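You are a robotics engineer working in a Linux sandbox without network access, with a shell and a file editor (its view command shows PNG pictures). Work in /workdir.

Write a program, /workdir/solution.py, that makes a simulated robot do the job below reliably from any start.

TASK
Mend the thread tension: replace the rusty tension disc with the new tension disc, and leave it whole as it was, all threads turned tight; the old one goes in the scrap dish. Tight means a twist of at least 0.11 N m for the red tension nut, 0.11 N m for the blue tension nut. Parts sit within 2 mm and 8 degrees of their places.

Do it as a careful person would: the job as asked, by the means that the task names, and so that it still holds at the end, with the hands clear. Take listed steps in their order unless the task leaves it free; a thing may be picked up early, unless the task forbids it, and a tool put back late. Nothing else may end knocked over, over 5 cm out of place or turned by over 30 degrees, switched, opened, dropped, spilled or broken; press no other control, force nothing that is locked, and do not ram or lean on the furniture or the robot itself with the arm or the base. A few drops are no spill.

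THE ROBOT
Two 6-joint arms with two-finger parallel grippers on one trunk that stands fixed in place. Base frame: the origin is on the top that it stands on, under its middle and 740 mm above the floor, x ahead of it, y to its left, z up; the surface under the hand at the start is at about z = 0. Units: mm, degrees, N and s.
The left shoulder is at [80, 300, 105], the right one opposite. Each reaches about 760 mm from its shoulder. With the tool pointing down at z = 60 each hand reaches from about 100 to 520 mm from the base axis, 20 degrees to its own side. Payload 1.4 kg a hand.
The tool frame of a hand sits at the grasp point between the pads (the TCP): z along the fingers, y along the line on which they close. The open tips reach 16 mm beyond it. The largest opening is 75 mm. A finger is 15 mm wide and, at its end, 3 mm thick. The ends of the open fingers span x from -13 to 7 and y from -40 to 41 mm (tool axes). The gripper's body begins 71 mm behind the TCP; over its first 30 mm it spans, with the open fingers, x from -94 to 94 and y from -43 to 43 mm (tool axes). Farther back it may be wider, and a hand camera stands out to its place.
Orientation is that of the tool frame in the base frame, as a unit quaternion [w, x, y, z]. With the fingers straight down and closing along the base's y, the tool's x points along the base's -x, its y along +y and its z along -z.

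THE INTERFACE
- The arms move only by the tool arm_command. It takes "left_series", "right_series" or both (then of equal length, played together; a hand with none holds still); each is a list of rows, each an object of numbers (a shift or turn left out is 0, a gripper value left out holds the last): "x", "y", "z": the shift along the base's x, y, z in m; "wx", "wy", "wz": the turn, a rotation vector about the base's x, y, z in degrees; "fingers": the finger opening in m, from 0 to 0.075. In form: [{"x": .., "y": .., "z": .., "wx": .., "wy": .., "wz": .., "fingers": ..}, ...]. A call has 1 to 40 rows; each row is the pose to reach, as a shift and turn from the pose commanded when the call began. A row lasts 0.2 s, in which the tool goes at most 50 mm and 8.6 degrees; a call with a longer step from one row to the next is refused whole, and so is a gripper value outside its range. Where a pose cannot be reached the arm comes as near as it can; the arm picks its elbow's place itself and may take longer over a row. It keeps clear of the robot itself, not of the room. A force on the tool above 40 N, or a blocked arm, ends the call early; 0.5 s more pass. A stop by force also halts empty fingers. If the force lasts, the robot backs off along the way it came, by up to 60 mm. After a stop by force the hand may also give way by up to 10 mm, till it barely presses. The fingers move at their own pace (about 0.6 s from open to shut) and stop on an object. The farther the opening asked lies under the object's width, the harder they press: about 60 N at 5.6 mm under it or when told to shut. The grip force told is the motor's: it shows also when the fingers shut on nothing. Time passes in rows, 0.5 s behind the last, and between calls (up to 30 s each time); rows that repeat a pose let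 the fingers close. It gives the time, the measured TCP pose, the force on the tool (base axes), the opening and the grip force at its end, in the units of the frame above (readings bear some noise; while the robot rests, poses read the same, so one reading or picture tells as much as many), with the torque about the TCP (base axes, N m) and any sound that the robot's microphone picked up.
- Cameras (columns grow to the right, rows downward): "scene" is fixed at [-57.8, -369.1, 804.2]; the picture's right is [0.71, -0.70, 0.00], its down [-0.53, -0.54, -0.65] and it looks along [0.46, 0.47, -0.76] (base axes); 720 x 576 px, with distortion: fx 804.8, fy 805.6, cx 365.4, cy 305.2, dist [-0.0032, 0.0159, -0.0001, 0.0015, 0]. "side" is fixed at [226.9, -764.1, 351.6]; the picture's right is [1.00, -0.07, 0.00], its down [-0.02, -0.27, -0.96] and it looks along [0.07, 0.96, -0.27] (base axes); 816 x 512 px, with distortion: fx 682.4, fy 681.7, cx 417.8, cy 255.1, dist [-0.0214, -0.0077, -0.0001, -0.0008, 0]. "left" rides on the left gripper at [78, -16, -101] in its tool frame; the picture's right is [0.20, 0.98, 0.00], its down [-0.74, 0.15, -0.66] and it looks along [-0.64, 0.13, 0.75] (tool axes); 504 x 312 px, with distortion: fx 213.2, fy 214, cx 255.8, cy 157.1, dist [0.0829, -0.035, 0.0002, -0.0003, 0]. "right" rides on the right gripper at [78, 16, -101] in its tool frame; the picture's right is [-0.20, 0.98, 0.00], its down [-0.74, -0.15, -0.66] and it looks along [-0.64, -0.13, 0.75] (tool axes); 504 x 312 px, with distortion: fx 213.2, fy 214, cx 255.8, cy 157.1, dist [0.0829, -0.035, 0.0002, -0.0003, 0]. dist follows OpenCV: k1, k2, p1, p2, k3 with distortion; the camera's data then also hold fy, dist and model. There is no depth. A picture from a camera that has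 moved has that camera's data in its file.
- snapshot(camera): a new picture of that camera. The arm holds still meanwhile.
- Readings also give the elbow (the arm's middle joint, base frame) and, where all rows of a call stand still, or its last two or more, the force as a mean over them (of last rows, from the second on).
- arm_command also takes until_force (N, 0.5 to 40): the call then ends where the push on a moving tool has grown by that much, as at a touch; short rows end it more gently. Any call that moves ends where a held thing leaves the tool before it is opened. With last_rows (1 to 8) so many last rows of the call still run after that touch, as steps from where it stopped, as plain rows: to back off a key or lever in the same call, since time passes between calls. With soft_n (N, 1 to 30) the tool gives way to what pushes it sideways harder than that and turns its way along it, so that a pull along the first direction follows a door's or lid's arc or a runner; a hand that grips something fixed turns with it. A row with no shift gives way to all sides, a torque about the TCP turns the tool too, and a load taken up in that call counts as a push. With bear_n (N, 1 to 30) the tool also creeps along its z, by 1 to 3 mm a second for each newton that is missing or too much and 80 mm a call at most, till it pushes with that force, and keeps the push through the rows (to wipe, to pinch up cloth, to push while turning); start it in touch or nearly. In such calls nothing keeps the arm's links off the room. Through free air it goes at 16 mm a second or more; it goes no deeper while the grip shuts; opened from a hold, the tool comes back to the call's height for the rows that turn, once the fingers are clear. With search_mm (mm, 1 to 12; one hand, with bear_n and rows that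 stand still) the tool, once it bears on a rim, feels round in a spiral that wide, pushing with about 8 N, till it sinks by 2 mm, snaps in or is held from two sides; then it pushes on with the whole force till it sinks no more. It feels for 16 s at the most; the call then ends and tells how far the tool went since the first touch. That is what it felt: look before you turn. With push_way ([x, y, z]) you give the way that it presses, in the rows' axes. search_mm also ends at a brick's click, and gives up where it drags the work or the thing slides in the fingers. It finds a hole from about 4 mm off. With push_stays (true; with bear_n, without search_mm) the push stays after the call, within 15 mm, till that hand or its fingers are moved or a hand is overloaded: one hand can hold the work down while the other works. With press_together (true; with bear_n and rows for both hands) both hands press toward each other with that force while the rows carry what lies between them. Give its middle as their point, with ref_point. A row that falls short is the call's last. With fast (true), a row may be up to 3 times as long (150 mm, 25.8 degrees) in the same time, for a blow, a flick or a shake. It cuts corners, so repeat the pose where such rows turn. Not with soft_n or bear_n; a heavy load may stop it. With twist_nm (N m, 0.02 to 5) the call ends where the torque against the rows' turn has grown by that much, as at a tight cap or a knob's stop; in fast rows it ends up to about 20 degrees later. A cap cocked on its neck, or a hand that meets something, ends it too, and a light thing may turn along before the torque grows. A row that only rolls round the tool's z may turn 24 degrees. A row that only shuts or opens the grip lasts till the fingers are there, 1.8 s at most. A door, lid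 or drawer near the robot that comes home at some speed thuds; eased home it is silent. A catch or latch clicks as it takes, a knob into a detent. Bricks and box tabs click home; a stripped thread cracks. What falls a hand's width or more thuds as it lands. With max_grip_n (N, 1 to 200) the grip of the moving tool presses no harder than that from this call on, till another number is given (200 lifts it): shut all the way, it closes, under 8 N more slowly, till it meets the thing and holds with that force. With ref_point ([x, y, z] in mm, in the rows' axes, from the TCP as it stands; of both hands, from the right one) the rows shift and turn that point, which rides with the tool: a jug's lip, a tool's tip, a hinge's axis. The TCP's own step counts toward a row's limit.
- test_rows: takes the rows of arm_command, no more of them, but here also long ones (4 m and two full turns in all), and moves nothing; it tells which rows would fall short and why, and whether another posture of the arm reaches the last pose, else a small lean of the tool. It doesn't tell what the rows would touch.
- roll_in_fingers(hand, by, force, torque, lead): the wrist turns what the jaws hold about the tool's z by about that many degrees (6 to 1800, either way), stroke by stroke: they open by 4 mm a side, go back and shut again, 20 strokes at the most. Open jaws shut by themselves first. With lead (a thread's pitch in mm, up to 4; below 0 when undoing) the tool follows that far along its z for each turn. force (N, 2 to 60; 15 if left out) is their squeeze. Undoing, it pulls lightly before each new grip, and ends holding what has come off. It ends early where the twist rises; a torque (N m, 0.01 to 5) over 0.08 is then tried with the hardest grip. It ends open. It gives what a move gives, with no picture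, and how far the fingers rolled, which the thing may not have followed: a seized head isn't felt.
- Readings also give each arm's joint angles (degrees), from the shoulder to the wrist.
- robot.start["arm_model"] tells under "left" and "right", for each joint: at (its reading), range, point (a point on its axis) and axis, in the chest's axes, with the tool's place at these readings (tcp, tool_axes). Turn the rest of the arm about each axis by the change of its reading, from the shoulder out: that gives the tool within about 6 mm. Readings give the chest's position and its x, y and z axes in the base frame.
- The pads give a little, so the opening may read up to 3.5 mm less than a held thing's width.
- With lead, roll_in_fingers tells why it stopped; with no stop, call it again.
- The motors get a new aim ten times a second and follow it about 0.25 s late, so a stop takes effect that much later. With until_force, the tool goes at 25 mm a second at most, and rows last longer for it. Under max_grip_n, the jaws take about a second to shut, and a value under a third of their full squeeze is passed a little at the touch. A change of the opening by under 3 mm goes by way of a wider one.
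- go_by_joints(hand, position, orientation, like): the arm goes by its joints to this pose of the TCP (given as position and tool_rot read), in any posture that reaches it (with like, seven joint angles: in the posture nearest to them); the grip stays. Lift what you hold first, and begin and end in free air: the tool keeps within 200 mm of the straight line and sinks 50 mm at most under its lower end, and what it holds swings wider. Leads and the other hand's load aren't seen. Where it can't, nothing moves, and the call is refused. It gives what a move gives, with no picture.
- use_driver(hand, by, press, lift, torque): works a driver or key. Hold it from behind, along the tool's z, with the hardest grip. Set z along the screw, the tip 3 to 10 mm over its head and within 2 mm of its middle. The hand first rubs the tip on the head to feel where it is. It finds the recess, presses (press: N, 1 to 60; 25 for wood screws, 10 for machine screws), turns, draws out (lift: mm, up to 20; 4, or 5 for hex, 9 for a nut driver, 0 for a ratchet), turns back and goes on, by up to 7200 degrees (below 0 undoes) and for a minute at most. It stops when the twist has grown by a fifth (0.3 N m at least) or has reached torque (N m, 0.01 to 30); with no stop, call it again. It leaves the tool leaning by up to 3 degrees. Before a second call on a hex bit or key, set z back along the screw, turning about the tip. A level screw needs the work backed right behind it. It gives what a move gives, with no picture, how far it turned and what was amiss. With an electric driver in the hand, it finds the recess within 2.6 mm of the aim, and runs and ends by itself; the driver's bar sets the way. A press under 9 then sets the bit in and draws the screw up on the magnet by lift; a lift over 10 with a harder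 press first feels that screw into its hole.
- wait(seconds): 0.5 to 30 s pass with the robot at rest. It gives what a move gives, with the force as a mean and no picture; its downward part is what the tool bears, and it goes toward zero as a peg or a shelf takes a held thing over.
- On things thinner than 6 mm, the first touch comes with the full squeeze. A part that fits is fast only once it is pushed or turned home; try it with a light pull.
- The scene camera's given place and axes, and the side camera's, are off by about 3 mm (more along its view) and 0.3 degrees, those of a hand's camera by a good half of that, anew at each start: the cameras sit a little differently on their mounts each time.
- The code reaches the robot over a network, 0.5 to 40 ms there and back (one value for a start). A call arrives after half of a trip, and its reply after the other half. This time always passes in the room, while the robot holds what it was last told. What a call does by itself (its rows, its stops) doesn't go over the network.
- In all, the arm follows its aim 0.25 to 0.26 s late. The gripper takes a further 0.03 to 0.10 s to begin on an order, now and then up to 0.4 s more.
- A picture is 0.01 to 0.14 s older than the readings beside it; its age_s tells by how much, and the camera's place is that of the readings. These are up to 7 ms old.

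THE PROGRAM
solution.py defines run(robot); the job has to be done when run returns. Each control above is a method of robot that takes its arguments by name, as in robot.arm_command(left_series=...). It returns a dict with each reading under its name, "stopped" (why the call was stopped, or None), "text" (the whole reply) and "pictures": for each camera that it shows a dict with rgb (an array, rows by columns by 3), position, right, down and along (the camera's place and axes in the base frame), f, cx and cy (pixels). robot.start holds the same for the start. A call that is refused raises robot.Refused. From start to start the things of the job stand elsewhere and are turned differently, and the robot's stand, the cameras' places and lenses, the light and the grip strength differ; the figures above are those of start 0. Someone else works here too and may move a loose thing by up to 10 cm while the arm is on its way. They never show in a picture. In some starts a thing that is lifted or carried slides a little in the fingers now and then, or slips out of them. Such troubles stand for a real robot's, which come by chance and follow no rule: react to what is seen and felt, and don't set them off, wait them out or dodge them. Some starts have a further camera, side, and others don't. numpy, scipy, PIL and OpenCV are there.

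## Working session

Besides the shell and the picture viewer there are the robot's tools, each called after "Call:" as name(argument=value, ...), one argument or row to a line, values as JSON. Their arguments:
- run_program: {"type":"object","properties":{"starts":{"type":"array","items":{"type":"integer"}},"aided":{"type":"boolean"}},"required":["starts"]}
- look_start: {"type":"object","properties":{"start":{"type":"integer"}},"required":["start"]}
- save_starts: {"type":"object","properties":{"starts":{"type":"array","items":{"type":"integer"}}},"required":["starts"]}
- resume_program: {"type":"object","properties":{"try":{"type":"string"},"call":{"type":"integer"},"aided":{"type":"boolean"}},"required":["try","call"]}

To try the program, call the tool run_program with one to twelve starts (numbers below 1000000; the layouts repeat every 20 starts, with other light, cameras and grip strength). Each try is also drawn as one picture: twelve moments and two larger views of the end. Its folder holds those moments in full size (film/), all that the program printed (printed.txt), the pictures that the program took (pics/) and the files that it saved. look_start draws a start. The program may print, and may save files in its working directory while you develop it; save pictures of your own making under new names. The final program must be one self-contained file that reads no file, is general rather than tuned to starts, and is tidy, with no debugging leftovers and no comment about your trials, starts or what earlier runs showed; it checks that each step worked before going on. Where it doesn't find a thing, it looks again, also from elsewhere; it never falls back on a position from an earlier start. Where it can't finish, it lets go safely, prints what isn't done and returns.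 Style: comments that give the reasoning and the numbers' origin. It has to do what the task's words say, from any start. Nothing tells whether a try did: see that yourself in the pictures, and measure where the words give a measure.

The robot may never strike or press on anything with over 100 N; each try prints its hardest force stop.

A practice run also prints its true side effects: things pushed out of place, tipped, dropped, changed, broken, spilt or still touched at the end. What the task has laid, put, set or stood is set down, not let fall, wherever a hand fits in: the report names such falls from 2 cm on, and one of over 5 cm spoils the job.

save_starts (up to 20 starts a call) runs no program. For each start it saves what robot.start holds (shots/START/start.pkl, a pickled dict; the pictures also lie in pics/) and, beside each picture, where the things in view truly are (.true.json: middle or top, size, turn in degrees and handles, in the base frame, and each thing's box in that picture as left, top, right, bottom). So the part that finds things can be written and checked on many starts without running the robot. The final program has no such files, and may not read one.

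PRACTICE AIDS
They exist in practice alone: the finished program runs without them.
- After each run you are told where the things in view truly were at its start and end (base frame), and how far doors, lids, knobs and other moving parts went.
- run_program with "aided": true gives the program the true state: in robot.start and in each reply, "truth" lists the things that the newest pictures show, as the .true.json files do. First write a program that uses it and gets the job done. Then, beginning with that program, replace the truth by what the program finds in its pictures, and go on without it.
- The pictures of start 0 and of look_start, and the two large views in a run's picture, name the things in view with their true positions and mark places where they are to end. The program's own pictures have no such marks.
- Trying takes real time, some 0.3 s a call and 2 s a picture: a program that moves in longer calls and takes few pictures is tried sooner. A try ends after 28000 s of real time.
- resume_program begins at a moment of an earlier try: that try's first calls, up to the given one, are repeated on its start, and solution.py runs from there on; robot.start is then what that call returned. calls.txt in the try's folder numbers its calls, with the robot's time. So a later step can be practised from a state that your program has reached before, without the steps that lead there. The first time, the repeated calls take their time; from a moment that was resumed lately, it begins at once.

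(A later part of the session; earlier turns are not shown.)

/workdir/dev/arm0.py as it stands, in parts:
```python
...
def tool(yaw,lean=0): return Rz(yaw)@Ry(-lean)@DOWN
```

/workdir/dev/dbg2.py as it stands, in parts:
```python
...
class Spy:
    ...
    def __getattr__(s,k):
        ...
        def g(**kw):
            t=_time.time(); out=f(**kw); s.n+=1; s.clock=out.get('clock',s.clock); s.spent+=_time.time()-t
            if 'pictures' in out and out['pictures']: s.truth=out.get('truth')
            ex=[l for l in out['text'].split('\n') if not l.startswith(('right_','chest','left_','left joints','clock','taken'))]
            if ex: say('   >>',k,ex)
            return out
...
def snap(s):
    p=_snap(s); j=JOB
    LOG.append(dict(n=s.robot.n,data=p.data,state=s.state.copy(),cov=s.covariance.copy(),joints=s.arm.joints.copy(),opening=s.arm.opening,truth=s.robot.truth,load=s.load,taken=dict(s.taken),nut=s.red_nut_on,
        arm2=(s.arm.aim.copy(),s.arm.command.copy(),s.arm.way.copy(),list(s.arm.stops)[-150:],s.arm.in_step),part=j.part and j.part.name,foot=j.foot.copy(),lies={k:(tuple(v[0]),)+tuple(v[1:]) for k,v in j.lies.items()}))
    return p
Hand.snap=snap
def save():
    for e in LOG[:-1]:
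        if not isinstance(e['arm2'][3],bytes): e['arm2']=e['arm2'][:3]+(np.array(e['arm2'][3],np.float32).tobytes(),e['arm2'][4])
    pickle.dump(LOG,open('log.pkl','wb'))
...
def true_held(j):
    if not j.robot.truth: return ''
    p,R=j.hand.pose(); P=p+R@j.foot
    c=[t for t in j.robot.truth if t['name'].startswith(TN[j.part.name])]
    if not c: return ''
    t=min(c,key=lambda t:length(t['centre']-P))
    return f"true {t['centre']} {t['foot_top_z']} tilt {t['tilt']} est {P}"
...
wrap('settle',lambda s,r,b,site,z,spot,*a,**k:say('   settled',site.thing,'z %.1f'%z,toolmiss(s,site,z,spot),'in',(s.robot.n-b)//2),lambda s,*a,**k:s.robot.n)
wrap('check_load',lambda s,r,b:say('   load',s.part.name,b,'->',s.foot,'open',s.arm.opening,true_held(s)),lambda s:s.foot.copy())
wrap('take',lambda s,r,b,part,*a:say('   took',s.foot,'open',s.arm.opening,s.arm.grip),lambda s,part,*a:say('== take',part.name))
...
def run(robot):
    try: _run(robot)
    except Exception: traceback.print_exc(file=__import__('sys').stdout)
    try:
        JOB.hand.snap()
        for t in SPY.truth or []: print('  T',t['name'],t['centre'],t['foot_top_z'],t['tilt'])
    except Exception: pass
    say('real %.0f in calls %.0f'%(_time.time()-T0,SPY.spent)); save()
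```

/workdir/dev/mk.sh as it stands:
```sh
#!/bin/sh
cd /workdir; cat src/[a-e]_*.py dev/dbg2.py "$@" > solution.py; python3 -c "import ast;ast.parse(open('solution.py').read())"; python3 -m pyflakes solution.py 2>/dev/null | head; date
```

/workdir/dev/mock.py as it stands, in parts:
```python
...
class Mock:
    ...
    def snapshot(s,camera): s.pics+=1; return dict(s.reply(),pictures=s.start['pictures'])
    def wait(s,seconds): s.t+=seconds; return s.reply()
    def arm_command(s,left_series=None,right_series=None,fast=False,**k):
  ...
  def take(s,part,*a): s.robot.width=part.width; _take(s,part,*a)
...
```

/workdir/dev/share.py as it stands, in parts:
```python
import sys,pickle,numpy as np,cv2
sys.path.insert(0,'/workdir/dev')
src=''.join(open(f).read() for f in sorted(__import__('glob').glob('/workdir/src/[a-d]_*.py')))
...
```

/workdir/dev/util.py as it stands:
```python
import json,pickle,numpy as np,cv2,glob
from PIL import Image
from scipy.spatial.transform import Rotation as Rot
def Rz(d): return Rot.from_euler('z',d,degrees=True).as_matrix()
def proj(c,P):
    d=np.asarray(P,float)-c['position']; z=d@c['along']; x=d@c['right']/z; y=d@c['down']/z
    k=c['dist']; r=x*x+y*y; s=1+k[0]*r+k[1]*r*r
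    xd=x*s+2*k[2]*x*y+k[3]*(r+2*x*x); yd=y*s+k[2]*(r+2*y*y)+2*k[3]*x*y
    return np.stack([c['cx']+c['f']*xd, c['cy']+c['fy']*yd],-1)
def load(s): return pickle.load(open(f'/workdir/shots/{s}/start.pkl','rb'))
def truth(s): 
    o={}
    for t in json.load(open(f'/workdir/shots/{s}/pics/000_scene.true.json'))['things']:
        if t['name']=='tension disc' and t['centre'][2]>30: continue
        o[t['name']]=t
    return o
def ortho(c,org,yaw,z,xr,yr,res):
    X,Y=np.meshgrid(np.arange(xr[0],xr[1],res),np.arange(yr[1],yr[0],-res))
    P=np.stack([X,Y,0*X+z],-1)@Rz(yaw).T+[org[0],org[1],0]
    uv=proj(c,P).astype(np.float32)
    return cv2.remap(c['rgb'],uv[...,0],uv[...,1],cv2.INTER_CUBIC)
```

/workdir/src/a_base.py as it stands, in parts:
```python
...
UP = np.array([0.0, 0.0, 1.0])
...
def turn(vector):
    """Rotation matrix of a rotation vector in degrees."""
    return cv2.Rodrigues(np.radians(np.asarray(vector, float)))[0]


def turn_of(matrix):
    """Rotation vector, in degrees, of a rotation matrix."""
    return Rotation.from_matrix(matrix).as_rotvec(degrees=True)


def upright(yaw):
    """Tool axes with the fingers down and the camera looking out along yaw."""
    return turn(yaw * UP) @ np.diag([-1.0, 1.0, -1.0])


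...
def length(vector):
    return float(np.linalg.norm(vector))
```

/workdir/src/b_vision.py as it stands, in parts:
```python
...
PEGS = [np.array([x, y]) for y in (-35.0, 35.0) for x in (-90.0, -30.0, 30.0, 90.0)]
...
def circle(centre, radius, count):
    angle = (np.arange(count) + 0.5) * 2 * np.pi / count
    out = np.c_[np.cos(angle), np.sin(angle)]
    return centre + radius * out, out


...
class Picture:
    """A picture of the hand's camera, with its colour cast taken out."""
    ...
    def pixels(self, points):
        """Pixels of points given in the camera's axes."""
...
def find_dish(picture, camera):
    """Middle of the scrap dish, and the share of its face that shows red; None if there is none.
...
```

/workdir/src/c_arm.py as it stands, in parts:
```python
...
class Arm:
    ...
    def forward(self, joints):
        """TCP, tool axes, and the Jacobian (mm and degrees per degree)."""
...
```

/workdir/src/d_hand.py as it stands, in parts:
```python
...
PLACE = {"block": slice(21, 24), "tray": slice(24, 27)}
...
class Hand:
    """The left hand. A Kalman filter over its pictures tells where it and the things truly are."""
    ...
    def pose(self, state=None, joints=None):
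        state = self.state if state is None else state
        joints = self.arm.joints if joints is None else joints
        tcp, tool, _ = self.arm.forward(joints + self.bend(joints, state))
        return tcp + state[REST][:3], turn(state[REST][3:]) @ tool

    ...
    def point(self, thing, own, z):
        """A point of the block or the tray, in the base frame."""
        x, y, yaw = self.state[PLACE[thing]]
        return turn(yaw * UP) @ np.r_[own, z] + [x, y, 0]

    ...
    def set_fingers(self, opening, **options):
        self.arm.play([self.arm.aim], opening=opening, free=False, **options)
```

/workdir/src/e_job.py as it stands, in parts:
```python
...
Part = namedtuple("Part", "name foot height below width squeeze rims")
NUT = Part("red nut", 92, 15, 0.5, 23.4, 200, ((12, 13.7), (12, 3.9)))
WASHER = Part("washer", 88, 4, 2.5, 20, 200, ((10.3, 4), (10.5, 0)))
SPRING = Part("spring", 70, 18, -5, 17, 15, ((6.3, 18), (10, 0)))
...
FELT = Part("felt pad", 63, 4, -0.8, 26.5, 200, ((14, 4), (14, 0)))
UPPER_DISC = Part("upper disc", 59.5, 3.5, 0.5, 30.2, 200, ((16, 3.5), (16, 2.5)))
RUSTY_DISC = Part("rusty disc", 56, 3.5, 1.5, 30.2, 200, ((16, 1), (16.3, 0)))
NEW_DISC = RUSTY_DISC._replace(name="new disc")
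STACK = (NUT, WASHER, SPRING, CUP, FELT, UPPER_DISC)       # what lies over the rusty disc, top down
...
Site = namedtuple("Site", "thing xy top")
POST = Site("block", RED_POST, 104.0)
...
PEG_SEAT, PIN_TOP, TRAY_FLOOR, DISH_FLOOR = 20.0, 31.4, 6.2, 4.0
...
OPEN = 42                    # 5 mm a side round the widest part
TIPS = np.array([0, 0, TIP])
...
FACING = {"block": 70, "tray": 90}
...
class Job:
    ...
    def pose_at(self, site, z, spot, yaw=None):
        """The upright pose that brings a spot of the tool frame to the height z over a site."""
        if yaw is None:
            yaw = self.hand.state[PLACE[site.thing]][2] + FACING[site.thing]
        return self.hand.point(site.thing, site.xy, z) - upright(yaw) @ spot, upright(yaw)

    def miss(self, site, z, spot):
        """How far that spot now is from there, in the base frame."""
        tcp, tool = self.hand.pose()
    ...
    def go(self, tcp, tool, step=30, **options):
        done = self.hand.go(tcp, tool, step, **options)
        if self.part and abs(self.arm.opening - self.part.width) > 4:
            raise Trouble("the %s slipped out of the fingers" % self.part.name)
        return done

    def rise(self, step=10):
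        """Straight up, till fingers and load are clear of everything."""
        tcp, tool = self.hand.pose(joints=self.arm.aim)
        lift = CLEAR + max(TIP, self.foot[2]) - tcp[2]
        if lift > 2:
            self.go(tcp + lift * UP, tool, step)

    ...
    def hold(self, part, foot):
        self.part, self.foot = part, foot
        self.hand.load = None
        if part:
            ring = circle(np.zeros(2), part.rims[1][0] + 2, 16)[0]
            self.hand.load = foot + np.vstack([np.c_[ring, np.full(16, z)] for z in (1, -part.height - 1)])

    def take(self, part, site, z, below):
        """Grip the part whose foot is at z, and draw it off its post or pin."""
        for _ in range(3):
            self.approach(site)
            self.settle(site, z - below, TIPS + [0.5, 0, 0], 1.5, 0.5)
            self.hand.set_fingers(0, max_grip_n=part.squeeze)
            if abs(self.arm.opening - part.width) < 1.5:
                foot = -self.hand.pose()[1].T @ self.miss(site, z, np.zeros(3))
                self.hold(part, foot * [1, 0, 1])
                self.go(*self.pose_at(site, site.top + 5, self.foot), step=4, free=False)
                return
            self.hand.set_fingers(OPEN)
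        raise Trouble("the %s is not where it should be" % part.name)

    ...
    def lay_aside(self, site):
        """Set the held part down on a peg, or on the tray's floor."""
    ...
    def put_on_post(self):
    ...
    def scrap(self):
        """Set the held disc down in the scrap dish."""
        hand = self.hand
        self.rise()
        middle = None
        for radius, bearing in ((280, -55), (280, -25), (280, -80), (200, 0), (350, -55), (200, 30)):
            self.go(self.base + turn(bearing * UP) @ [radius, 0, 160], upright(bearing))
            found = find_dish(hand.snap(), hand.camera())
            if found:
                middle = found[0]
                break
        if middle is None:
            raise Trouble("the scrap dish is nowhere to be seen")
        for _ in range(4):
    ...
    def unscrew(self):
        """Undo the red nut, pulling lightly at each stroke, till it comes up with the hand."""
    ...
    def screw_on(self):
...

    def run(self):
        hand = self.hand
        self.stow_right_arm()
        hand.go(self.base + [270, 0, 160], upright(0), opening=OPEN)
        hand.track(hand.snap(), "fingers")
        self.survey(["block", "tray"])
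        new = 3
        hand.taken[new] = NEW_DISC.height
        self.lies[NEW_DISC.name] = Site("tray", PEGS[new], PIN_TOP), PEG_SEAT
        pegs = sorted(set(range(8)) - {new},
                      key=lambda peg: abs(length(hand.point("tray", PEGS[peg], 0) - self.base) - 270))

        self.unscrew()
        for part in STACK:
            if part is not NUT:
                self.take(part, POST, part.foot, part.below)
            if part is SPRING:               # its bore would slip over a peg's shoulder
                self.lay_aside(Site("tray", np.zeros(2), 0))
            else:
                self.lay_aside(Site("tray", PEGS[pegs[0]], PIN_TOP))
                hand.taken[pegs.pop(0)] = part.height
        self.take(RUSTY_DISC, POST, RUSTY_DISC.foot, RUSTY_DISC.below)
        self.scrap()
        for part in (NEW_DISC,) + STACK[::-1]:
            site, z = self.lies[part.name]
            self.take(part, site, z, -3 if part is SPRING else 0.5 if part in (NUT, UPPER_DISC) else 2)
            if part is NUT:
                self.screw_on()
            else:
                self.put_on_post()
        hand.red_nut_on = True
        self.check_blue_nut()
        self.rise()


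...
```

View /tmp/v.png

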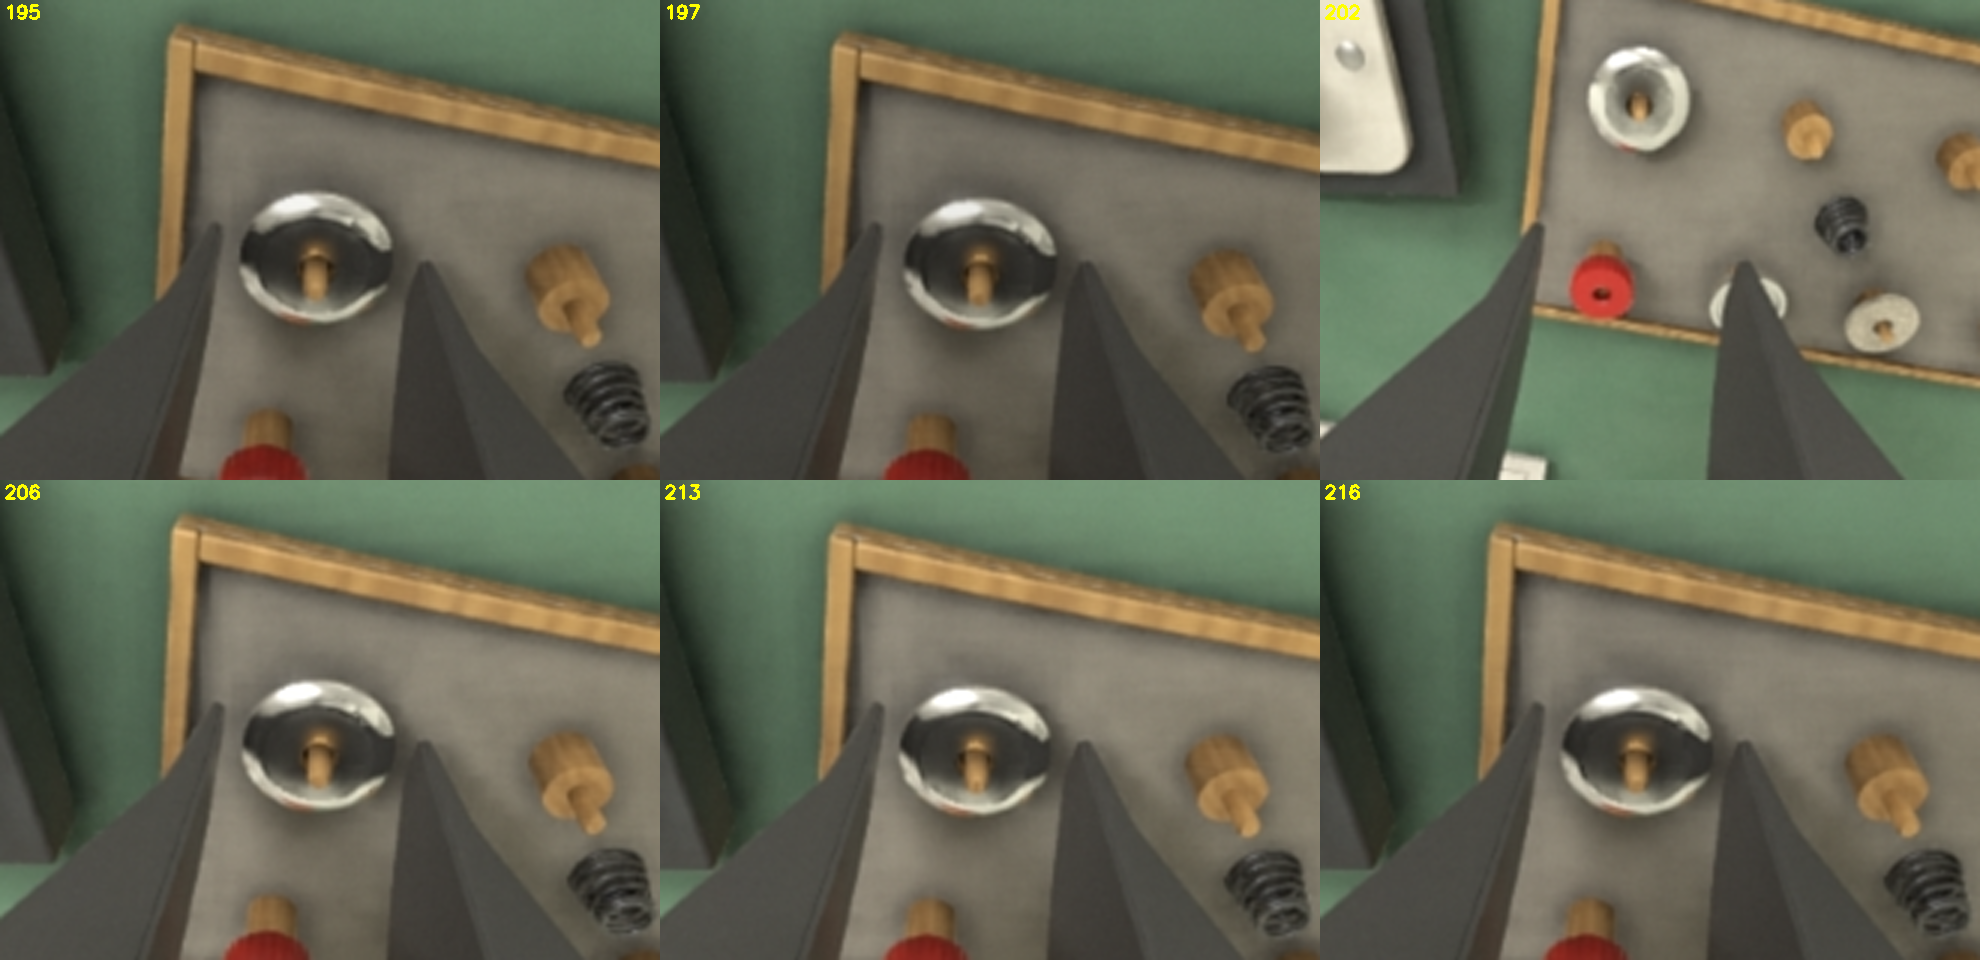

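```bash
cd /workdir && cat > solution.py <<'EOF'
import numpy as np
def run(robot):
    for k in range(1):
        r=robot.arm_command(left_series=[{"fingers":0.0}],max_grip_n=200)
        print(r['text'])
        r=robot.snapshot(camera='left')
        print(r['left_opening'],r['left_finger_force'])
        r=robot.wait(seconds=1)
        print(r['left_opening'],r['left_finger_force'])
        r=robot.arm_command(left_series=[{"z":.004*i} for i in range(1,8)])
        print(r['left_opening'],r['left_finger_force'])
        r=robot.snapshot(camera='left')
        for t in r['truth']: print(t)
EOF
```

```text
(no output)
```

Call:
resume_program(
  try="016_start13",
  call=197,
  aided=true,
)

```text
start 13: the program crashed; ended at 330 s after 2 calls; force stops 0; side effects: tension red disc a is still touched; picture: runs/017_start13/film.png
truly, at the start (base frame, mm): tension block middle [262.0, 38.0, 52.0], turned -74.0 degrees; felt pad middle [249.0, 82.0, 54.0], turned -74.0 degrees; tension disc middle [231.0, 201.0, 22.0], turned -85.0 degrees; tension disc middle [249.0, 82.0, 61.0], turned -74.0 degrees; felt pad middle [249.0, 82.0, 65.0], turned -74.0 degrees; spring cup middle [249.0, 82.0, 70.0], turned -74.0 degrees; cone spring middle [249.0, 82.0, 79.0], turned -74.0 degrees; stop washer middle [249.0, 82.0, 90.0], turned -74.0 degrees; felt pad middle [274.0, -5.0, 54.0], turned -74.0 degrees; tension disc middle [274.0, -5.0, 58.0], turned -74.0 degrees; tension disc middle [274.0, -5.0, 61.0], turned -74.0 degrees; felt pad middle [274.0, -5.0, 65.0], turned -74.0 degrees; spring cup middle [274.0, -5.0, 71.0], turned -74.0 degrees; cone spring middle [274.0, -5.0, 79.0], turned -74.0 degrees; stop washer middle [274.0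, -5.0, 90.0], turned -74.0 degrees; red tension nut middle [249.0, 82.0, 100.0], turned -74.0 degrees
truly, at the end (base frame, mm): tension block middle [262.0, 38.0, 52.0], turned -74.0 degrees; felt pad middle [249.0, 82.0, 54.0], turned -75.0 degrees; tension disc middle [230.0, 200.0, 22.0], turned -85.0 degrees; tension disc middle [214.0, 379.0, 22.0], turned -67.0 degrees; felt pad middle [289.0, 326.0, 22.0], turned -66.0 degrees; spring cup middle [294.0, 267.0, 24.0], turned -66.0 degrees; cone spring middle [256.0, 293.0, 15.0], turned -66.0 degrees; stop washer middle [283.0, 386.0, 22.0], turned -65.0 degrees; felt pad middle [274.0, -5.0, 54.0], turned -74.0 degrees; tension disc middle [274.0, -5.0, 58.0], turned -74.0 degrees; tension disc middle [274.0, -5.0, 61.0], turned -74.0 degrees; felt pad middle [274.0, -5.0, 65.0], turned -74.0 degrees; spring cup middle [274.0, -5.0, 71.0], turned -74.0 degrees; cone spring middle [274.0, -5.0, 79.0], turned -74.0 degrees; stop washer middle [274.0, -5.0, 90.0], turned -74.0 degrees; red tension nut middle [300.0, 207.0, 28.0], turned -58.0 degrees
clock: 330.3
left_position: [228.2, 204.7, 35.9]
left_tool_rot: [-0.035, -0.049, 0.998, -0.01]
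left_wrist_force: [0.4, 0.1, -0.1]
left_mean force: [0.11, -0.13, 0.22]
left_ft_torque: [0.0, 0.03, 0.05]
left_opening: 31.8
left_finger_force: 56.2
left_joint angles: [21.3, -1.9, 0.0, 128.1, 57.1, 87.3, 26.8]
left_elbow: [70.1, 296.0, 368.9]
right_position: [287.7, -495.8, 150.8]
right_tool_rot: [0.004, 0.26, 0.965, 0.001]
right_wrist_force: [1.1, -0.3, -0.3]
right_mean force: [0.15, -0.17, 0.15]
right_ft_torque: [0.0, 0.02, 0.0]
right_opening: 75.0
right_finger_force: 0.1
right_joint angles: [-39.5, 15.9, 0.0, 80.6, 83.3, 89.7, -9.4]
right_elbow: [130.9, -358.9, 359.1]
left joints allow a turn about the tool's z of: [160.0, -90.0]
chest position: [0.1, -0.0, 104.9]
chest axes: [[1.0, 0.0, 0.0], [0.0, 1.0, 0.0], [0.0, 0.0, 1.0]]
Traceback (most recent call last):
  File "solution.py", line 7, in run
    print(r['left_opening'],r['left_finger_force'])
          ~^^^^^^^^^^^^^^^^
KeyError: 'left_opening'
```

```bash
cd /workdir && cat > dev/e12.py <<'EOF'

def run(robot):
    hand=Hand(robot); arm=hand.arm; base=arm.points[0]*[1,1,0]; print(base)
    o,oa,_=arm.forward(arm.joints)
    def test(tcp,tool):
        rows=[]
        for p in (np.r_[base[:2]+[260,0],120],np.r_[tcp[:2],120],tcp):
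            v=np.r_[(p-o)/1000,turn_of(tool@oa.T)]; rows.append(dict(zip(("x","y","z","wx","wy","wz"),map(float,v))))
        return robot.test_rows(left_series=rows)['text']
    print(test(base+[100,0,20],upright(0))); print(test(base+[300,0,20],upright(0)))
    for bearing in (0,-40):
      for z in (21,34):
        for yaw in (0,20,40,60,80,100,-40,-80):
            lo,hi=70,220
            while hi-lo>5:
                r=(lo+hi)/2
                t=test(base+turn(bearing*UP)@[r,0,z],upright(bearing+yaw))
                if 'short' in t and 'none' not in t.lower() or 'meet' in t: lo=r; last=t
                else: hi=r
            print(bearing,z,yaw,'min r %.0f'%hi,last.replace('\n',' ')[:110])
EOF
cat src/[a-d]_*.py dev/e12.py > solution.py
```

```text
(no output)
```

Call:
run_program(
  starts=[4],
  aided=true,
)

```text
start 4: the program ran to its end; ended at 0 s after 162 calls; force stops 0; side effects: none; picture: runs/018_start4/film.png
truly, at the start (base frame, mm): tension block middle [142.0, 84.0, 52.0], turned -86.0 degrees; tension disc middle [175.0, 266.0, 22.0], turned -85.0 degrees; tension disc middle [139.0, 129.0, 61.0], turned -86.0 degrees; felt pad middle [139.0, 129.0, 65.0], turned -86.0 degrees; spring cup middle [139.0, 129.0, 70.0], turned -86.0 degrees; cone spring middle [139.0, 129.0, 79.0], turned -86.0 degrees; stop washer middle [139.0, 129.0, 90.0], turned -86.0 degrees; tension disc middle [145.0, 39.0, 58.0], turned -86.0 degrees; tension disc middle [145.0, 39.0, 61.0], turned -86.0 degrees; felt pad middle [145.0, 39.0, 65.0], turned -86.0 degrees; spring cup middle [145.0, 39.0, 71.0], turned -86.0 degrees; cone spring middle [145.0, 39.0, 79.0], turned -86.0 degrees; stop washer middle [145.0, 39.0, 90.0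], turned -86.0 degrees; red tension nut middle [139.0, 129.0, 100.0], turned -86.0 degrees; blue tension nut middle [145.0, 39.0, 99.0], turned -86.0 degrees; rusty tension disc middle [139.0, 129.0, 58.0], turned -86.0 degrees
truly, at the end (base frame, mm): tension block middle [142.0, 84.0, 52.0], turned -86.0 degrees; tension disc middle [175.0, 266.0, 22.0], turned -85.0 degrees; tension disc middle [139.0, 129.0, 61.0], turned -86.0 degrees; felt pad middle [139.0, 129.0, 65.0], turned -86.0 degrees; spring cup middle [139.0, 129.0, 70.0], turned -86.0 degrees; cone spring middle [139.0, 129.0, 79.0], turned -86.0 degrees; stop washer middle [139.0, 129.0, 90.0], turned -86.0 degrees; tension disc middle [145.0, 39.0, 58.0], turned -86.0 degrees; tension disc middle [145.0, 39.0, 61.0], turned -86.0 degrees; felt pad middle [145.0, 39.0, 65.0], turned -86.0 degrees; spring cup middle [145.0, 39.0, 71.0], turned -86.0 degrees; cone spring middle [145.0, 39.0, 79.0], turned -86.0 degrees; stop washer middle [145.0, 39.0, 90.0], turned -86.0 degrees; red tension nut middle [139.0, 129.0, 100.0], turned -86.0 degrees; blue tension nut middle [145.0, 39.0, 99.0], turned -86.0 degrees; rusty tension disc middle [139.0, 129.0, 58.0], turned -86.0 degrees
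 0.0 degree
0 34 100 min r 136 left hand would fall short: row 3 (row 3: the arm would meet the robot's body; short by 26.0 mm and 0.0 degree
0 34 -40 min r 136 left hand would fall short: row 3 (row 3: the arm would meet the robot's body; short by 11.0 mm and 0.0 degree
0 34 -80 min r 136 left hand would fall short: row 3 (row 3: the arm would meet the robot's body; short by 14.0 mm and 0.0 degree
-40 21 0 min r 164 left hand would fall short: row 3 (row 3: the arm would meet the robot's body; short by 16.0 mm and 0.0 degree
-40 21 20 min r 126 left hand would fall short: row 3 (row 3: the arm would meet the robot's body; short by 3.0 mm and 0.0 degrees
-40 21 40 min r 98 left hand would fall short: row 3 (row 3: the arm would meet the robot's body; short by 99.0 mm and 0.0 degree
-40 21 60 min r 122 left hand would fall short: row 3 (row 3: the arm would meet the robot's body; short by 48.0 mm and 0.0 degree
-40 21 80 min r 136 left hand would fall short: row 3 (row 3: the arm would meet the robot's body; short by 33.0 mm and 0.0 degree
-40 21 100 min r 136 left hand would fall short: row 3 (row 3: the arm would meet the robot's body; short by 40.0 mm and 0.0 degree
-40 21 -40 min r 136 left hand would fall short: row 3 (row 3: the arm would meet the robot's body; short by 20.0 mm and 0.0 degree
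-40 21 -80 min r 140 left hand would fall short: row 3 (row 3: the arm would meet the robot's body; short by 3.0 mm and 0.0 degrees
-40 34 0 min r 159 left hand would fall short: row 3 (row 3: the arm would meet the robot's body; short by 13.0 mm and 0.0 degree
-40 34 20 min r 112 left hand would fall short: row 3 (row 3: the arm would meet the robot's body; short by 7.0 mm and 0.0 degrees
-40 34 40 min r 98 left hand would fall short: row 3 (row 3: the arm would meet the robot's body; short by 86.0 mm and 0.0 degree
-40 34 60 min r 122 left hand would fall short: row 3 (row 3: the arm would meet the robot's body; short by 37.0 mm and 0.0 degree
-40 34 80 min r 136 left hand would fall short: row 3 (row 3: the arm would meet the robot's body; short by 20.0 mm and 0.0 degree
-40 34 100 min r 136 left hand would fall short: row 3 (row 3: the arm would meet the robot's body; short by 28.0 mm and 0.0 degree
-40 34 -40 min r 136 left hand would fall short: row 3 (row 3: the arm would meet the robot's body; short by 5.0 mm and 0.0 degrees
-40 34 -80 min r 131 left hand would fall short: row 3 (row 3: the arm would meet the robot's body; short by 31.0 mm and 0.0 degree
```

```bash
cd /workdir && cut -c1-150 runs/018_start4/printed.txt; python3 - <<'EOF'
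import sys; sys.path.insert(0,'dev')
from util import *
s=load(4); print(s['arm_model']['left'])
EOF
```

```text
[ 59.9 299.8   0. ]
left hand would fall short: row 3 (row 3: the arm would meet the robot's body; short by 87.0 mm and 0.0 degrees; no clear posture reaches the last pos
every row is in reach
0 21 0 min r 168 left hand would fall short: row 3 (row 3: the arm would meet the robot's body; short by 3.0 mm and 0.0 degrees
0 21 20 min r 126 left hand would fall short: row 3 (row 3: the arm would meet the robot's body; short by 3.0 mm and 0.0 degrees
0 21 40 min r 98 left hand would fall short: row 3 (row 3: the arm would meet the robot's body; short by 83.0 mm and 0.0 degree
0 21 60 min r 122 left hand would fall short: row 3 (row 3: the arm would meet the robot's body; short by 49.0 mm and 0.0 degree
0 21 80 min r 136 left hand would fall short: row 3 (row 3: the arm would meet the robot's body; short by 34.0 mm and 0.0 degree
0 21 100 min r 136 left hand would fall short: row 3 (row 3: the arm would meet the robot's body; short by 39.0 mm and 0.0 degree
0 21 -40 min r 136 left hand would fall short: row 3 (row 3: the arm would meet the robot's body; short by 23.0 mm and 0.0 degree
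0 21 -80 min r 136 left hand would fall short: row 3 (row 3: the arm would meet the robot's body; short by 30.0 mm and 0.0 degree
0 34 0 min r 159 left hand would fall short: row 3 (row 3: the arm would meet the robot's body; short by 13.0 mm and 0.0 degree
0 34 20 min r 112 left hand would fall short: row 3 (row 3: the arm would meet the robot's body; short by 7.0 mm and 0.0 degrees
0 34 40 min r 98 left hand would fall short: row 3 (row 3: the arm would meet the robot's body; short by 71.0 mm and 0.0 degree
0 34 60 min r 122 left hand would fall short: row 3 (row 3: the arm would meet the robot's body; short by 36.0 mm and 0.0 degree
0 34 80 min r 136 left hand would fall short: row 3 (row 3: the arm would meet the robot's body; short by 23.0 mm and 0.0 degree
0 34 100 min r 136 left hand would fall short: row 3 (row 3: the arm would meet the robot's body; short by 26.0 mm and 0.0 degree
0 34 -40 min r 136 left hand would fall short: row 3 (row 3: the arm would meet the robot's body; short by 11.0 mm and 0.0 degree
0 34 -80 min r 136 left hand would fall short: row 3 (row 3: the arm would meet the robot's body; short by 14.0 mm and 0.0 degree
-40 21 0 min r 164 left hand would fall short: row 3 (row 3: the arm would meet the robot's body; short by 16.0 mm and 0.0 degree
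-40 21 20 min r 126 left hand would fall short: row 3 (row 3: the arm would meet the robot's body; short by 3.0 mm and 0.0 degrees
-40 21 40 min r 98 left hand would fall short: row 3 (row 3: the arm would meet the robot's body; short by 99.0 mm and 0.0 degree
-40 21 60 min r 122 left hand would fall short: row 3 (row 3: the arm would meet the robot's body; short by 48.0 mm and 0.0 degree
-40 21 80 min r 136 left hand would fall short: row 3 (row 3: the arm would meet the robot's body; short by 33.0 mm and 0.0 degree
-40 21 100 min r 136 left hand would fall short: row 3 (row 3: the arm would meet the robot's body; short by 40.0 mm and 0.0 degree
-40 21 -40 min r 136 left hand would fall short: row 3 (row 3: the arm would meet the robot's body; short by 20.0 mm and 0.0 degree
-40 21 -80 min r 140 left hand would fall short: row 3 (row 3: the arm would meet the robot's body; short by 3.0 mm and 0.0 degrees
-40 34 0 min r 159 left hand would fall short: row 3 (row 3: the arm would meet the robot's body; short by 13.0 mm and 0.0 degree
-40 34 20 min r 112 left hand would fall short: row 3 (row 3: the arm would meet the robot's body; short by 7.0 mm and 0.0 degrees
-40 34 40 min r 98 left hand would fall short: row 3 (row 3: the arm would meet the robot's body; short by 86.0 mm and 0.0 degree
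-40 34 60 min r 122 left hand would fall short: row 3 (row 3: the arm would meet the robot's body; short by 37.0 mm and 0.0 degree
-40 34 80 min r 136 left hand would fall short: row 3 (row 3: the arm would meet the robot's body; short by 20.0 mm and 0.0 degree
-40 34 100 min r 136 left hand would fall short: row 3 (row 3: the arm would meet the robot's body; short by 28.0 mm and 0.0 degree
-40 34 -40 min r 136 left hand would fall short: row 3 (row 3: the arm would meet the robot's body; short by 5.0 mm and 0.0 degrees
-40 34 -80 min r 131 left hand would fall short: row 3 (row 3: the arm would meet the robot's body; short by 31.0 mm and 0.0 degree
{'at': [0.51, 24.74, 0.0, 73.75, 81.42, 89.58, 0.52], 'range': [[-148.0, 173.0], [-88.0, 118.0], [0.0, 0.0], [2.0, 175.0], [-88.0, 88.0], [2.0, 178.0], [-118.0, 118.0]], 'point': [[60.0, 300.0, -40.9], [80.0, 299.8, 0.0], [80.0, 299.8, 0.0], [190.5, 298.8, 239.8], [441.6, 296.6, 263.0], [481.3, 296.2, 189.1], [441.8, 296.3, 153.7]], 'axis': [[0.0, 0.0, -1.0], [0.009, 1.0, 0.0], [0.0, 0.0, 0.0], [0.009, 1.0, 0.0], [0.009, 1.0, 0.0], [1.0, -0.009, 0.0016], [-0.0015, 0.0074, 1.0]], 'slides': [False, False, False, False, False, False, False], 'tcp': [398.0, 295.3, 22.6], 'tool_axes': [[-1.0, -0.0001, -0.0015], [-0.0001, 1.0, -0.0074], [0.0015, -0.0074, -1.0]]}
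```

```bash
cd /workdir && cat > /tmp/t.py <<'EOF'
import sys; sys.path.insert(0,'/workdir/dev')
from share import *
ims=[]
for n in range(20):
    d=load(n)['pictures']['scene']; p=Picture(d); p.rgb=d['rgb'].astype(np.float32); p.covered[:]=0
    cam=(np.array(d['position']),np.array([d['right'],d['down'],d['along']]).T)
    r=find_dish(p,cam); print(n,r,np.round(d['position']),d['rgb'].shape,round(d['f']))
    im=d['rgb'][...,::-1].copy()
    if r: cv2.circle(im,tuple(int(v) for v in p.pixels((np.r_[r[0],15]-cam[0])@cam[1])),10,(255,255,0),3)
    im=cv2.resize(im,(400,320),interpolation=cv2.INTER_AREA); cv2.putText(im,str(n),(4,18),0,.6,(0,255,255),2); ims.append(im)
cv2.imwrite('/tmp/v.png',np.vstack([np.hstack(ims[i:i+5]) for i in range(0,20,5)]))
EOF
python3 /tmp/t.py
```

```text
0 (array([ 325., -145.]), np.float32(0.5268952)) [ -58. -369.  804.] (576, 720, 3) 805
1 (array([ 282.5, -265. ]), np.float32(0.76437914)) [-340. -640.  355.] (576, 720, 3) 805
2 None [-650. -748.  393.] (576, 720, 3) 805
3 (array([ 230., -190.]), np.float32(0.7409487)) [ -64. -948.  898.] (576, 720, 3) 805
4 (array([295., 140.]), np.float32(0.85684735)) [ -89. -684.  648.] (576, 720, 3) 724
5 (array([262.5, -75. ]), np.float32(0.3050132)) [-634. -795.  431.] (576, 720, 3) 805
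6 None [-320. -551.  369.] (576, 720, 3) 752
7 (array([342.5, -70. ]), np.float32(0.7637129)) [-117. -442.  791.] (576, 720, 3) 769
8 (array([ 265. , -102.5]), np.float32(0.30918804)) [ -45. -499.  798.] (576, 720, 3) 711
9 (array([ 335., -155.]), np.float32(0.9521887)) [ -538. -1281.   638.] (576, 720, 3) 805
10 (array([332.5,  42.5]), np.float32(0.86762804)) [ -42. -512.  876.] (576, 720, 3) 763
11 (array([ 342.5, -185. ]), np.float32(0.9583536)) [  -7. -743.  339.] (576, 720, 3) 805
12 (array([ 282.5, -225. ]), np.float32(0.32867852)) [-183. -618.  515.] (576, 720, 3) 805
13 (array([ 272.5, -200. ]), np.float32(0.80566216)) [-300. -934.  628.] (576, 720, 3) 805
14 (array([ 335., -220.]), np.float32(0.9641904)) [  186. -1171.   378.] (576, 720, 3) 805
15 None [-200. -604.  385.] (576, 720, 3) 753
16 None [-177. -716.  389.] (576, 720, 3) 776
17 (array([ 280., -200.]), np.float32(0.8956927)) [-167.  494.  755.] (576, 720, 3) 805
18 None [ 227. -546.  843.] (576, 720, 3) 740
19 None [-496. -539.  359.] (576, 720, 3) 701
```

View /tmp/v.png

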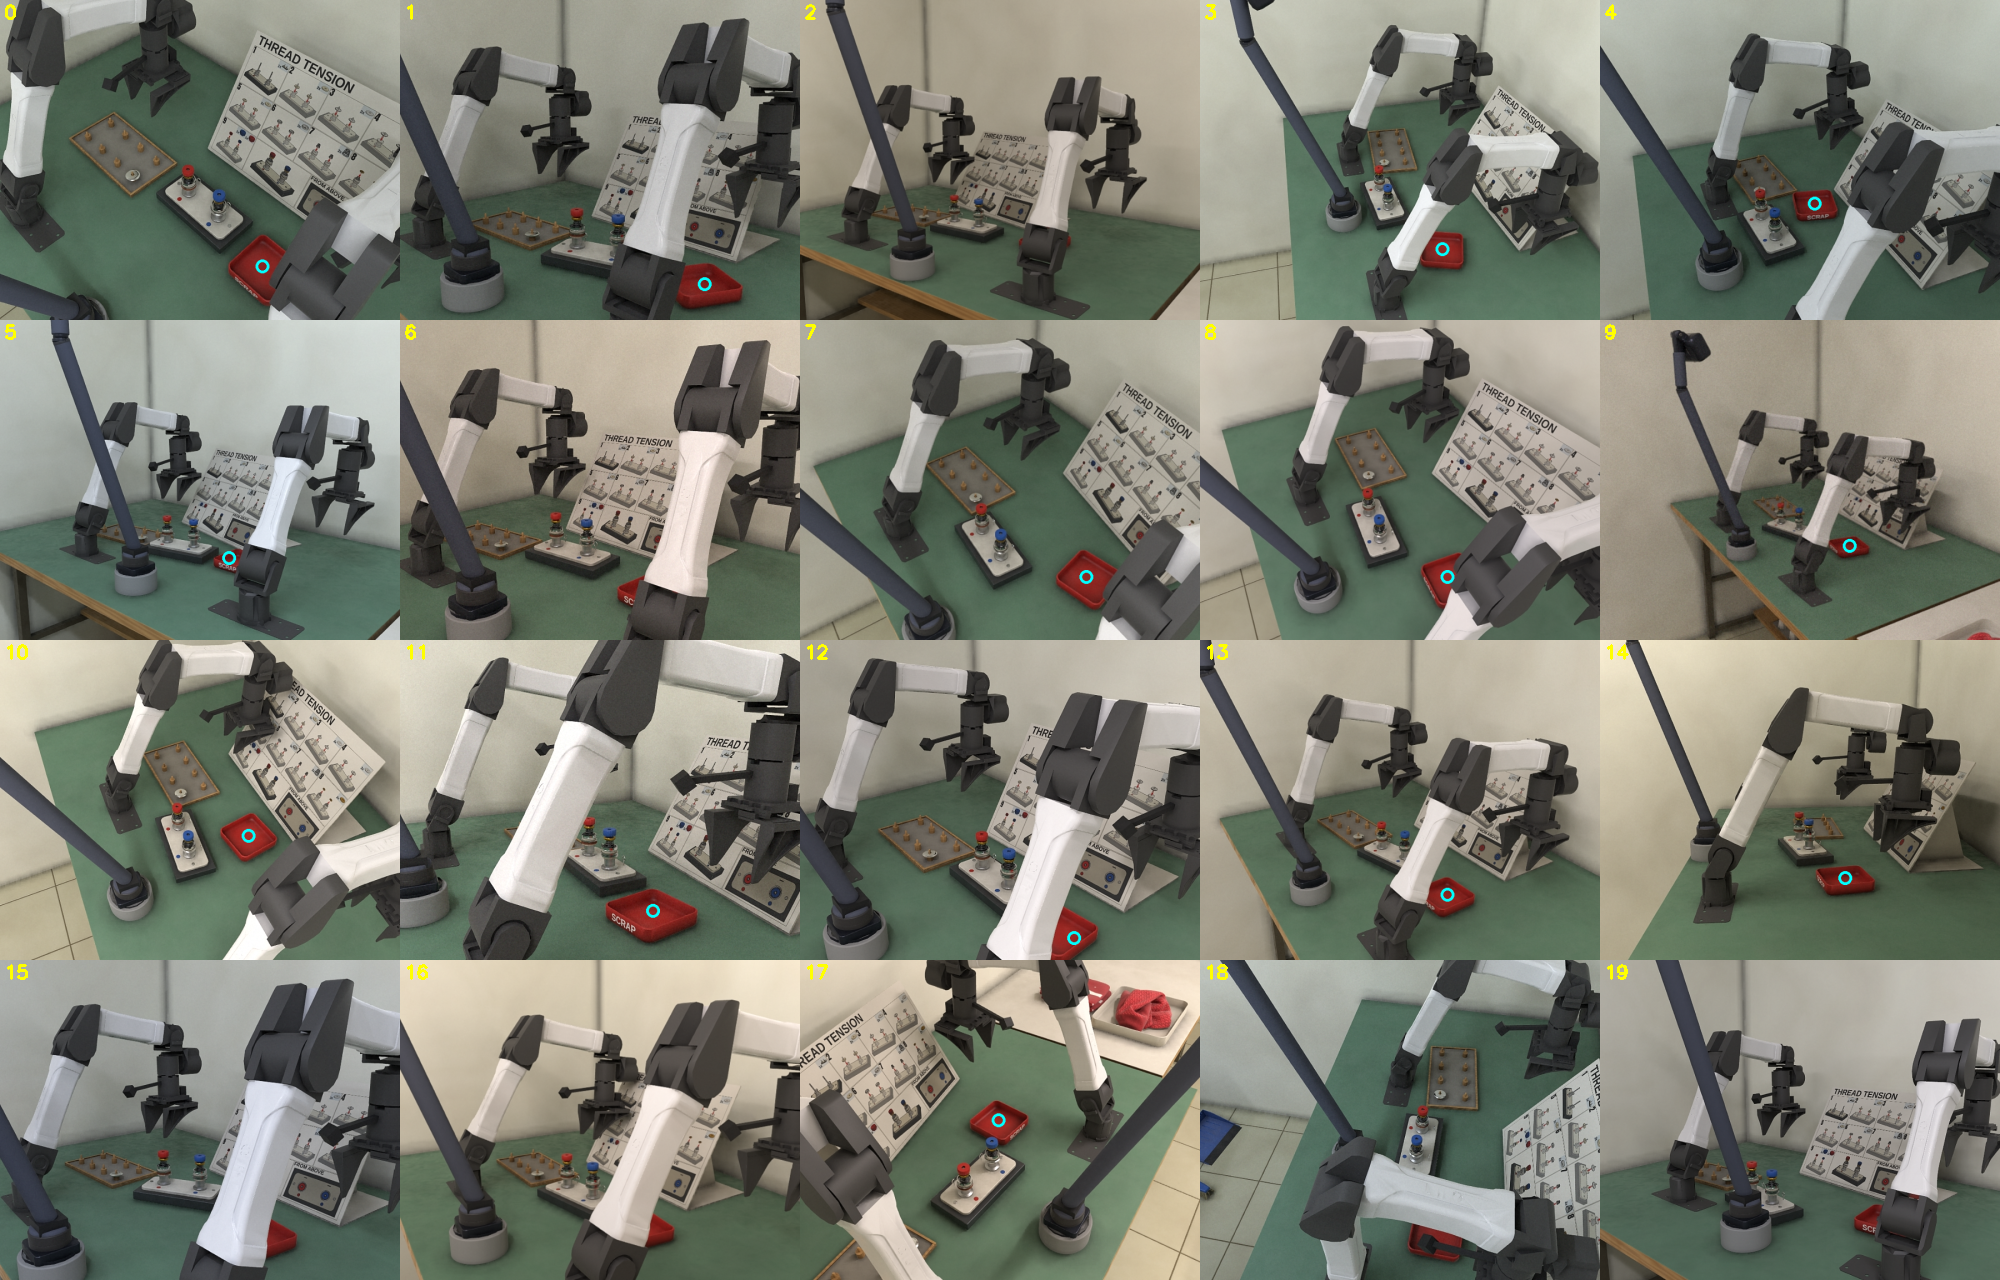

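```bash
cd /workdir && python3 - <<'EOF'
import re
s=open('src/e_job.py').read()
s=s.replace('''NUT = Part("red nut", 92, 15, 0.5, 23.4,''','''NUT = Part("red nut", 92, 15, 0.5, 23.6,''')
s=s.replace('''UPPER_DISC = Part("upper disc", 59.5, 3.5, 0.5, 30.2,''','''UPPER_DISC = Part("upper disc", 59.5, 3.5, 0.5, 30.8,''')
s=s.replace('''RUSTY_DISC = Part("rusty disc", 56, 3.5, 1.5, 30.2,''','''RUSTY_DISC = Part("rusty disc", 56, 3.5, 1.5, 30.8,''')
s=s.replace('''            if abs(self.arm.opening - part.width) < 1.5:''','''            if abs(self.arm.opening - part.width) < 2.2:''')
s=s.replace('''            yaw = self.hand.state[PLACE[site.thing]][2] + FACING[site.thing]
''','''            yaw = self.hand.state[PLACE[site.thing]][2] + FACING[site.thing]
            # Low and near its base the hand only fits with the camera turned aside (by test_rows).
            if site.thing == "tray" and length(self.hand.point(site.thing, site.xy, 0) - self.base) < 190:
                yaw = self.bearing(site) + 38
''')
s=s.replace('''((280, -55), (280, -25), (280, -80), (200, 0), (350, -55), (200, 30))''','''((350, -55), (350, -75), (220, -35), (330, -30), (200, 0), (200, 30))''')
old=s[s.index("        self.unscrew()\n        for part in STACK"):s.index("        hand.red_nut_on = True\n        self.check_blue")]
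s=s.replace(old,'''        self.pegs = pegs
        for part in STACK + (RUSTY_DISC,):
            self.remove(part)
        for part in (NEW_DISC,) + STACK[::-1]:
            self.replace(part)
''')
s=s.replace('''    def run(self):
        hand = self.hand
''','''    def remove(self, part):
        if part is NUT:
            self.unscrew()
        else:
            self.take(part, POST, part.foot, part.below)
        if part is RUSTY_DISC:
            self.scrap()
        elif part is SPRING:               # its bore would slip over a peg's shoulder
            self.lay_aside(Site("tray", np.zeros(2), 0))
        else:
            peg = self.pegs.pop(0)
            self.lay_aside(Site("tray", PEGS[peg], PIN_TOP))
            self.hand.taken[peg] = part.height

    def replace(self, part):
        site, z = self.lies[part.name]
        self.take(part, site, z, -3 if part is SPRING else 0.5 if part in (NUT, UPPER_DISC) else 2)
        if part is NUT:
            self.screw_on()
        else:
            self.put_on_post()

    def run(self):
        hand = self.hand
''')
open('src/e_job.py','w').write(s)
EOF
cat > dev/goon.py <<'EOF'
def goon(name):
    f=getattr(Job,name)
    def g(s,part):
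        if name=='replace' and part.name not in s.lies: return
        try: f(s,part)
        except Trouble as t:
            say('!!!! TROUBLE',t,'opening',s.arm.opening)
            s.hand.set_fingers(OPEN); s.hold(None,TIPS); s.hand.snap(); truths(); s.rise(); s.hand.go(s.hand.pose()[0]+[0,0,30],s.hand.pose()[1]); s.hand.snap(); truths()
        save()
    setattr(Job,name,g)
def truths():
    say('   T',' | '.join(f"{t['name']} {[int(v) for v in t['centre']]} {t['tilt']}" for t in SPY.truth or []))
goon('remove'); goon('replace')
EOF
python3 - <<'EOF'
s=open('/workdir/dev/dbg2.py').read()
s=s.replace("""        for t in SPY.truth or []: print('  T',t['name'],t['centre'],t['foot_top_z'],t['tilt'])
""","")
s=s.replace("""    say('real %.0f in calls %.0f'%(_time.time()-T0,SPY.spent)); save()""","""    say('real %.0f in calls %.0f'%(_time.time()-T0,SPY.spent)); save(); print('\\n'*int(__import__('os').environ.get('PAD',0)))""")
s=s.replace("if ex: say('   >>',k,ex)","ex=[l for l in ex if not l.startswith('right joints')]\n            if ex: say('   >>',k,ex)")
s=s.replace("""    return p
Hand.snap=snap""","""    if j.part and s.robot.truth: say('     held',true_held(j),'open',s.arm.opening)
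    return p
Hand.snap=snap""")
s=s.replace("""'open',s.arm.opening,true_held(s)),lambda""","""'open',s.arm.opening),lambda""")
s=s.replace("""return f"true {t['centre']} {t['foot_top_z']} tilt {t['tilt']} est {P}\"""","""return f"{j.part.name} tilt {t['tilt']} z {t['foot_top_z']} true-est {t['centre']-P-[0,0,j.part.height/2]}\"""")
open('/workdir/dev/dbg2.py','w').write(s)
EOF
cat >> dev/dbg2.py <<'EOF'
import builtins as _b
_F=open('full.txt','w')
def say(*a):
    _b.print(f'[{SPY.n} {SPY.clock:.0f}s]',*a,file=_F,flush=True)
    if str(a[0]).startswith(('!!','real')): _b.print(f'[{SPY.n} {SPY.clock:.0f}s]',*a)
EOF
python3 dev/mock.py 3 4 13 18 && dev/mk.sh dev/goon.py
```

```text
Done.
3 sim 395 calls 194 pics 62 cpu 6
Done.
4 sim 392 calls 193 pics 61 cpu 5
Done.
13 sim 390 calls 194 pics 62 cpu 5
Done.
18 sim 396 calls 193 pics 61 cpu 5
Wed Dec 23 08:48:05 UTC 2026
```

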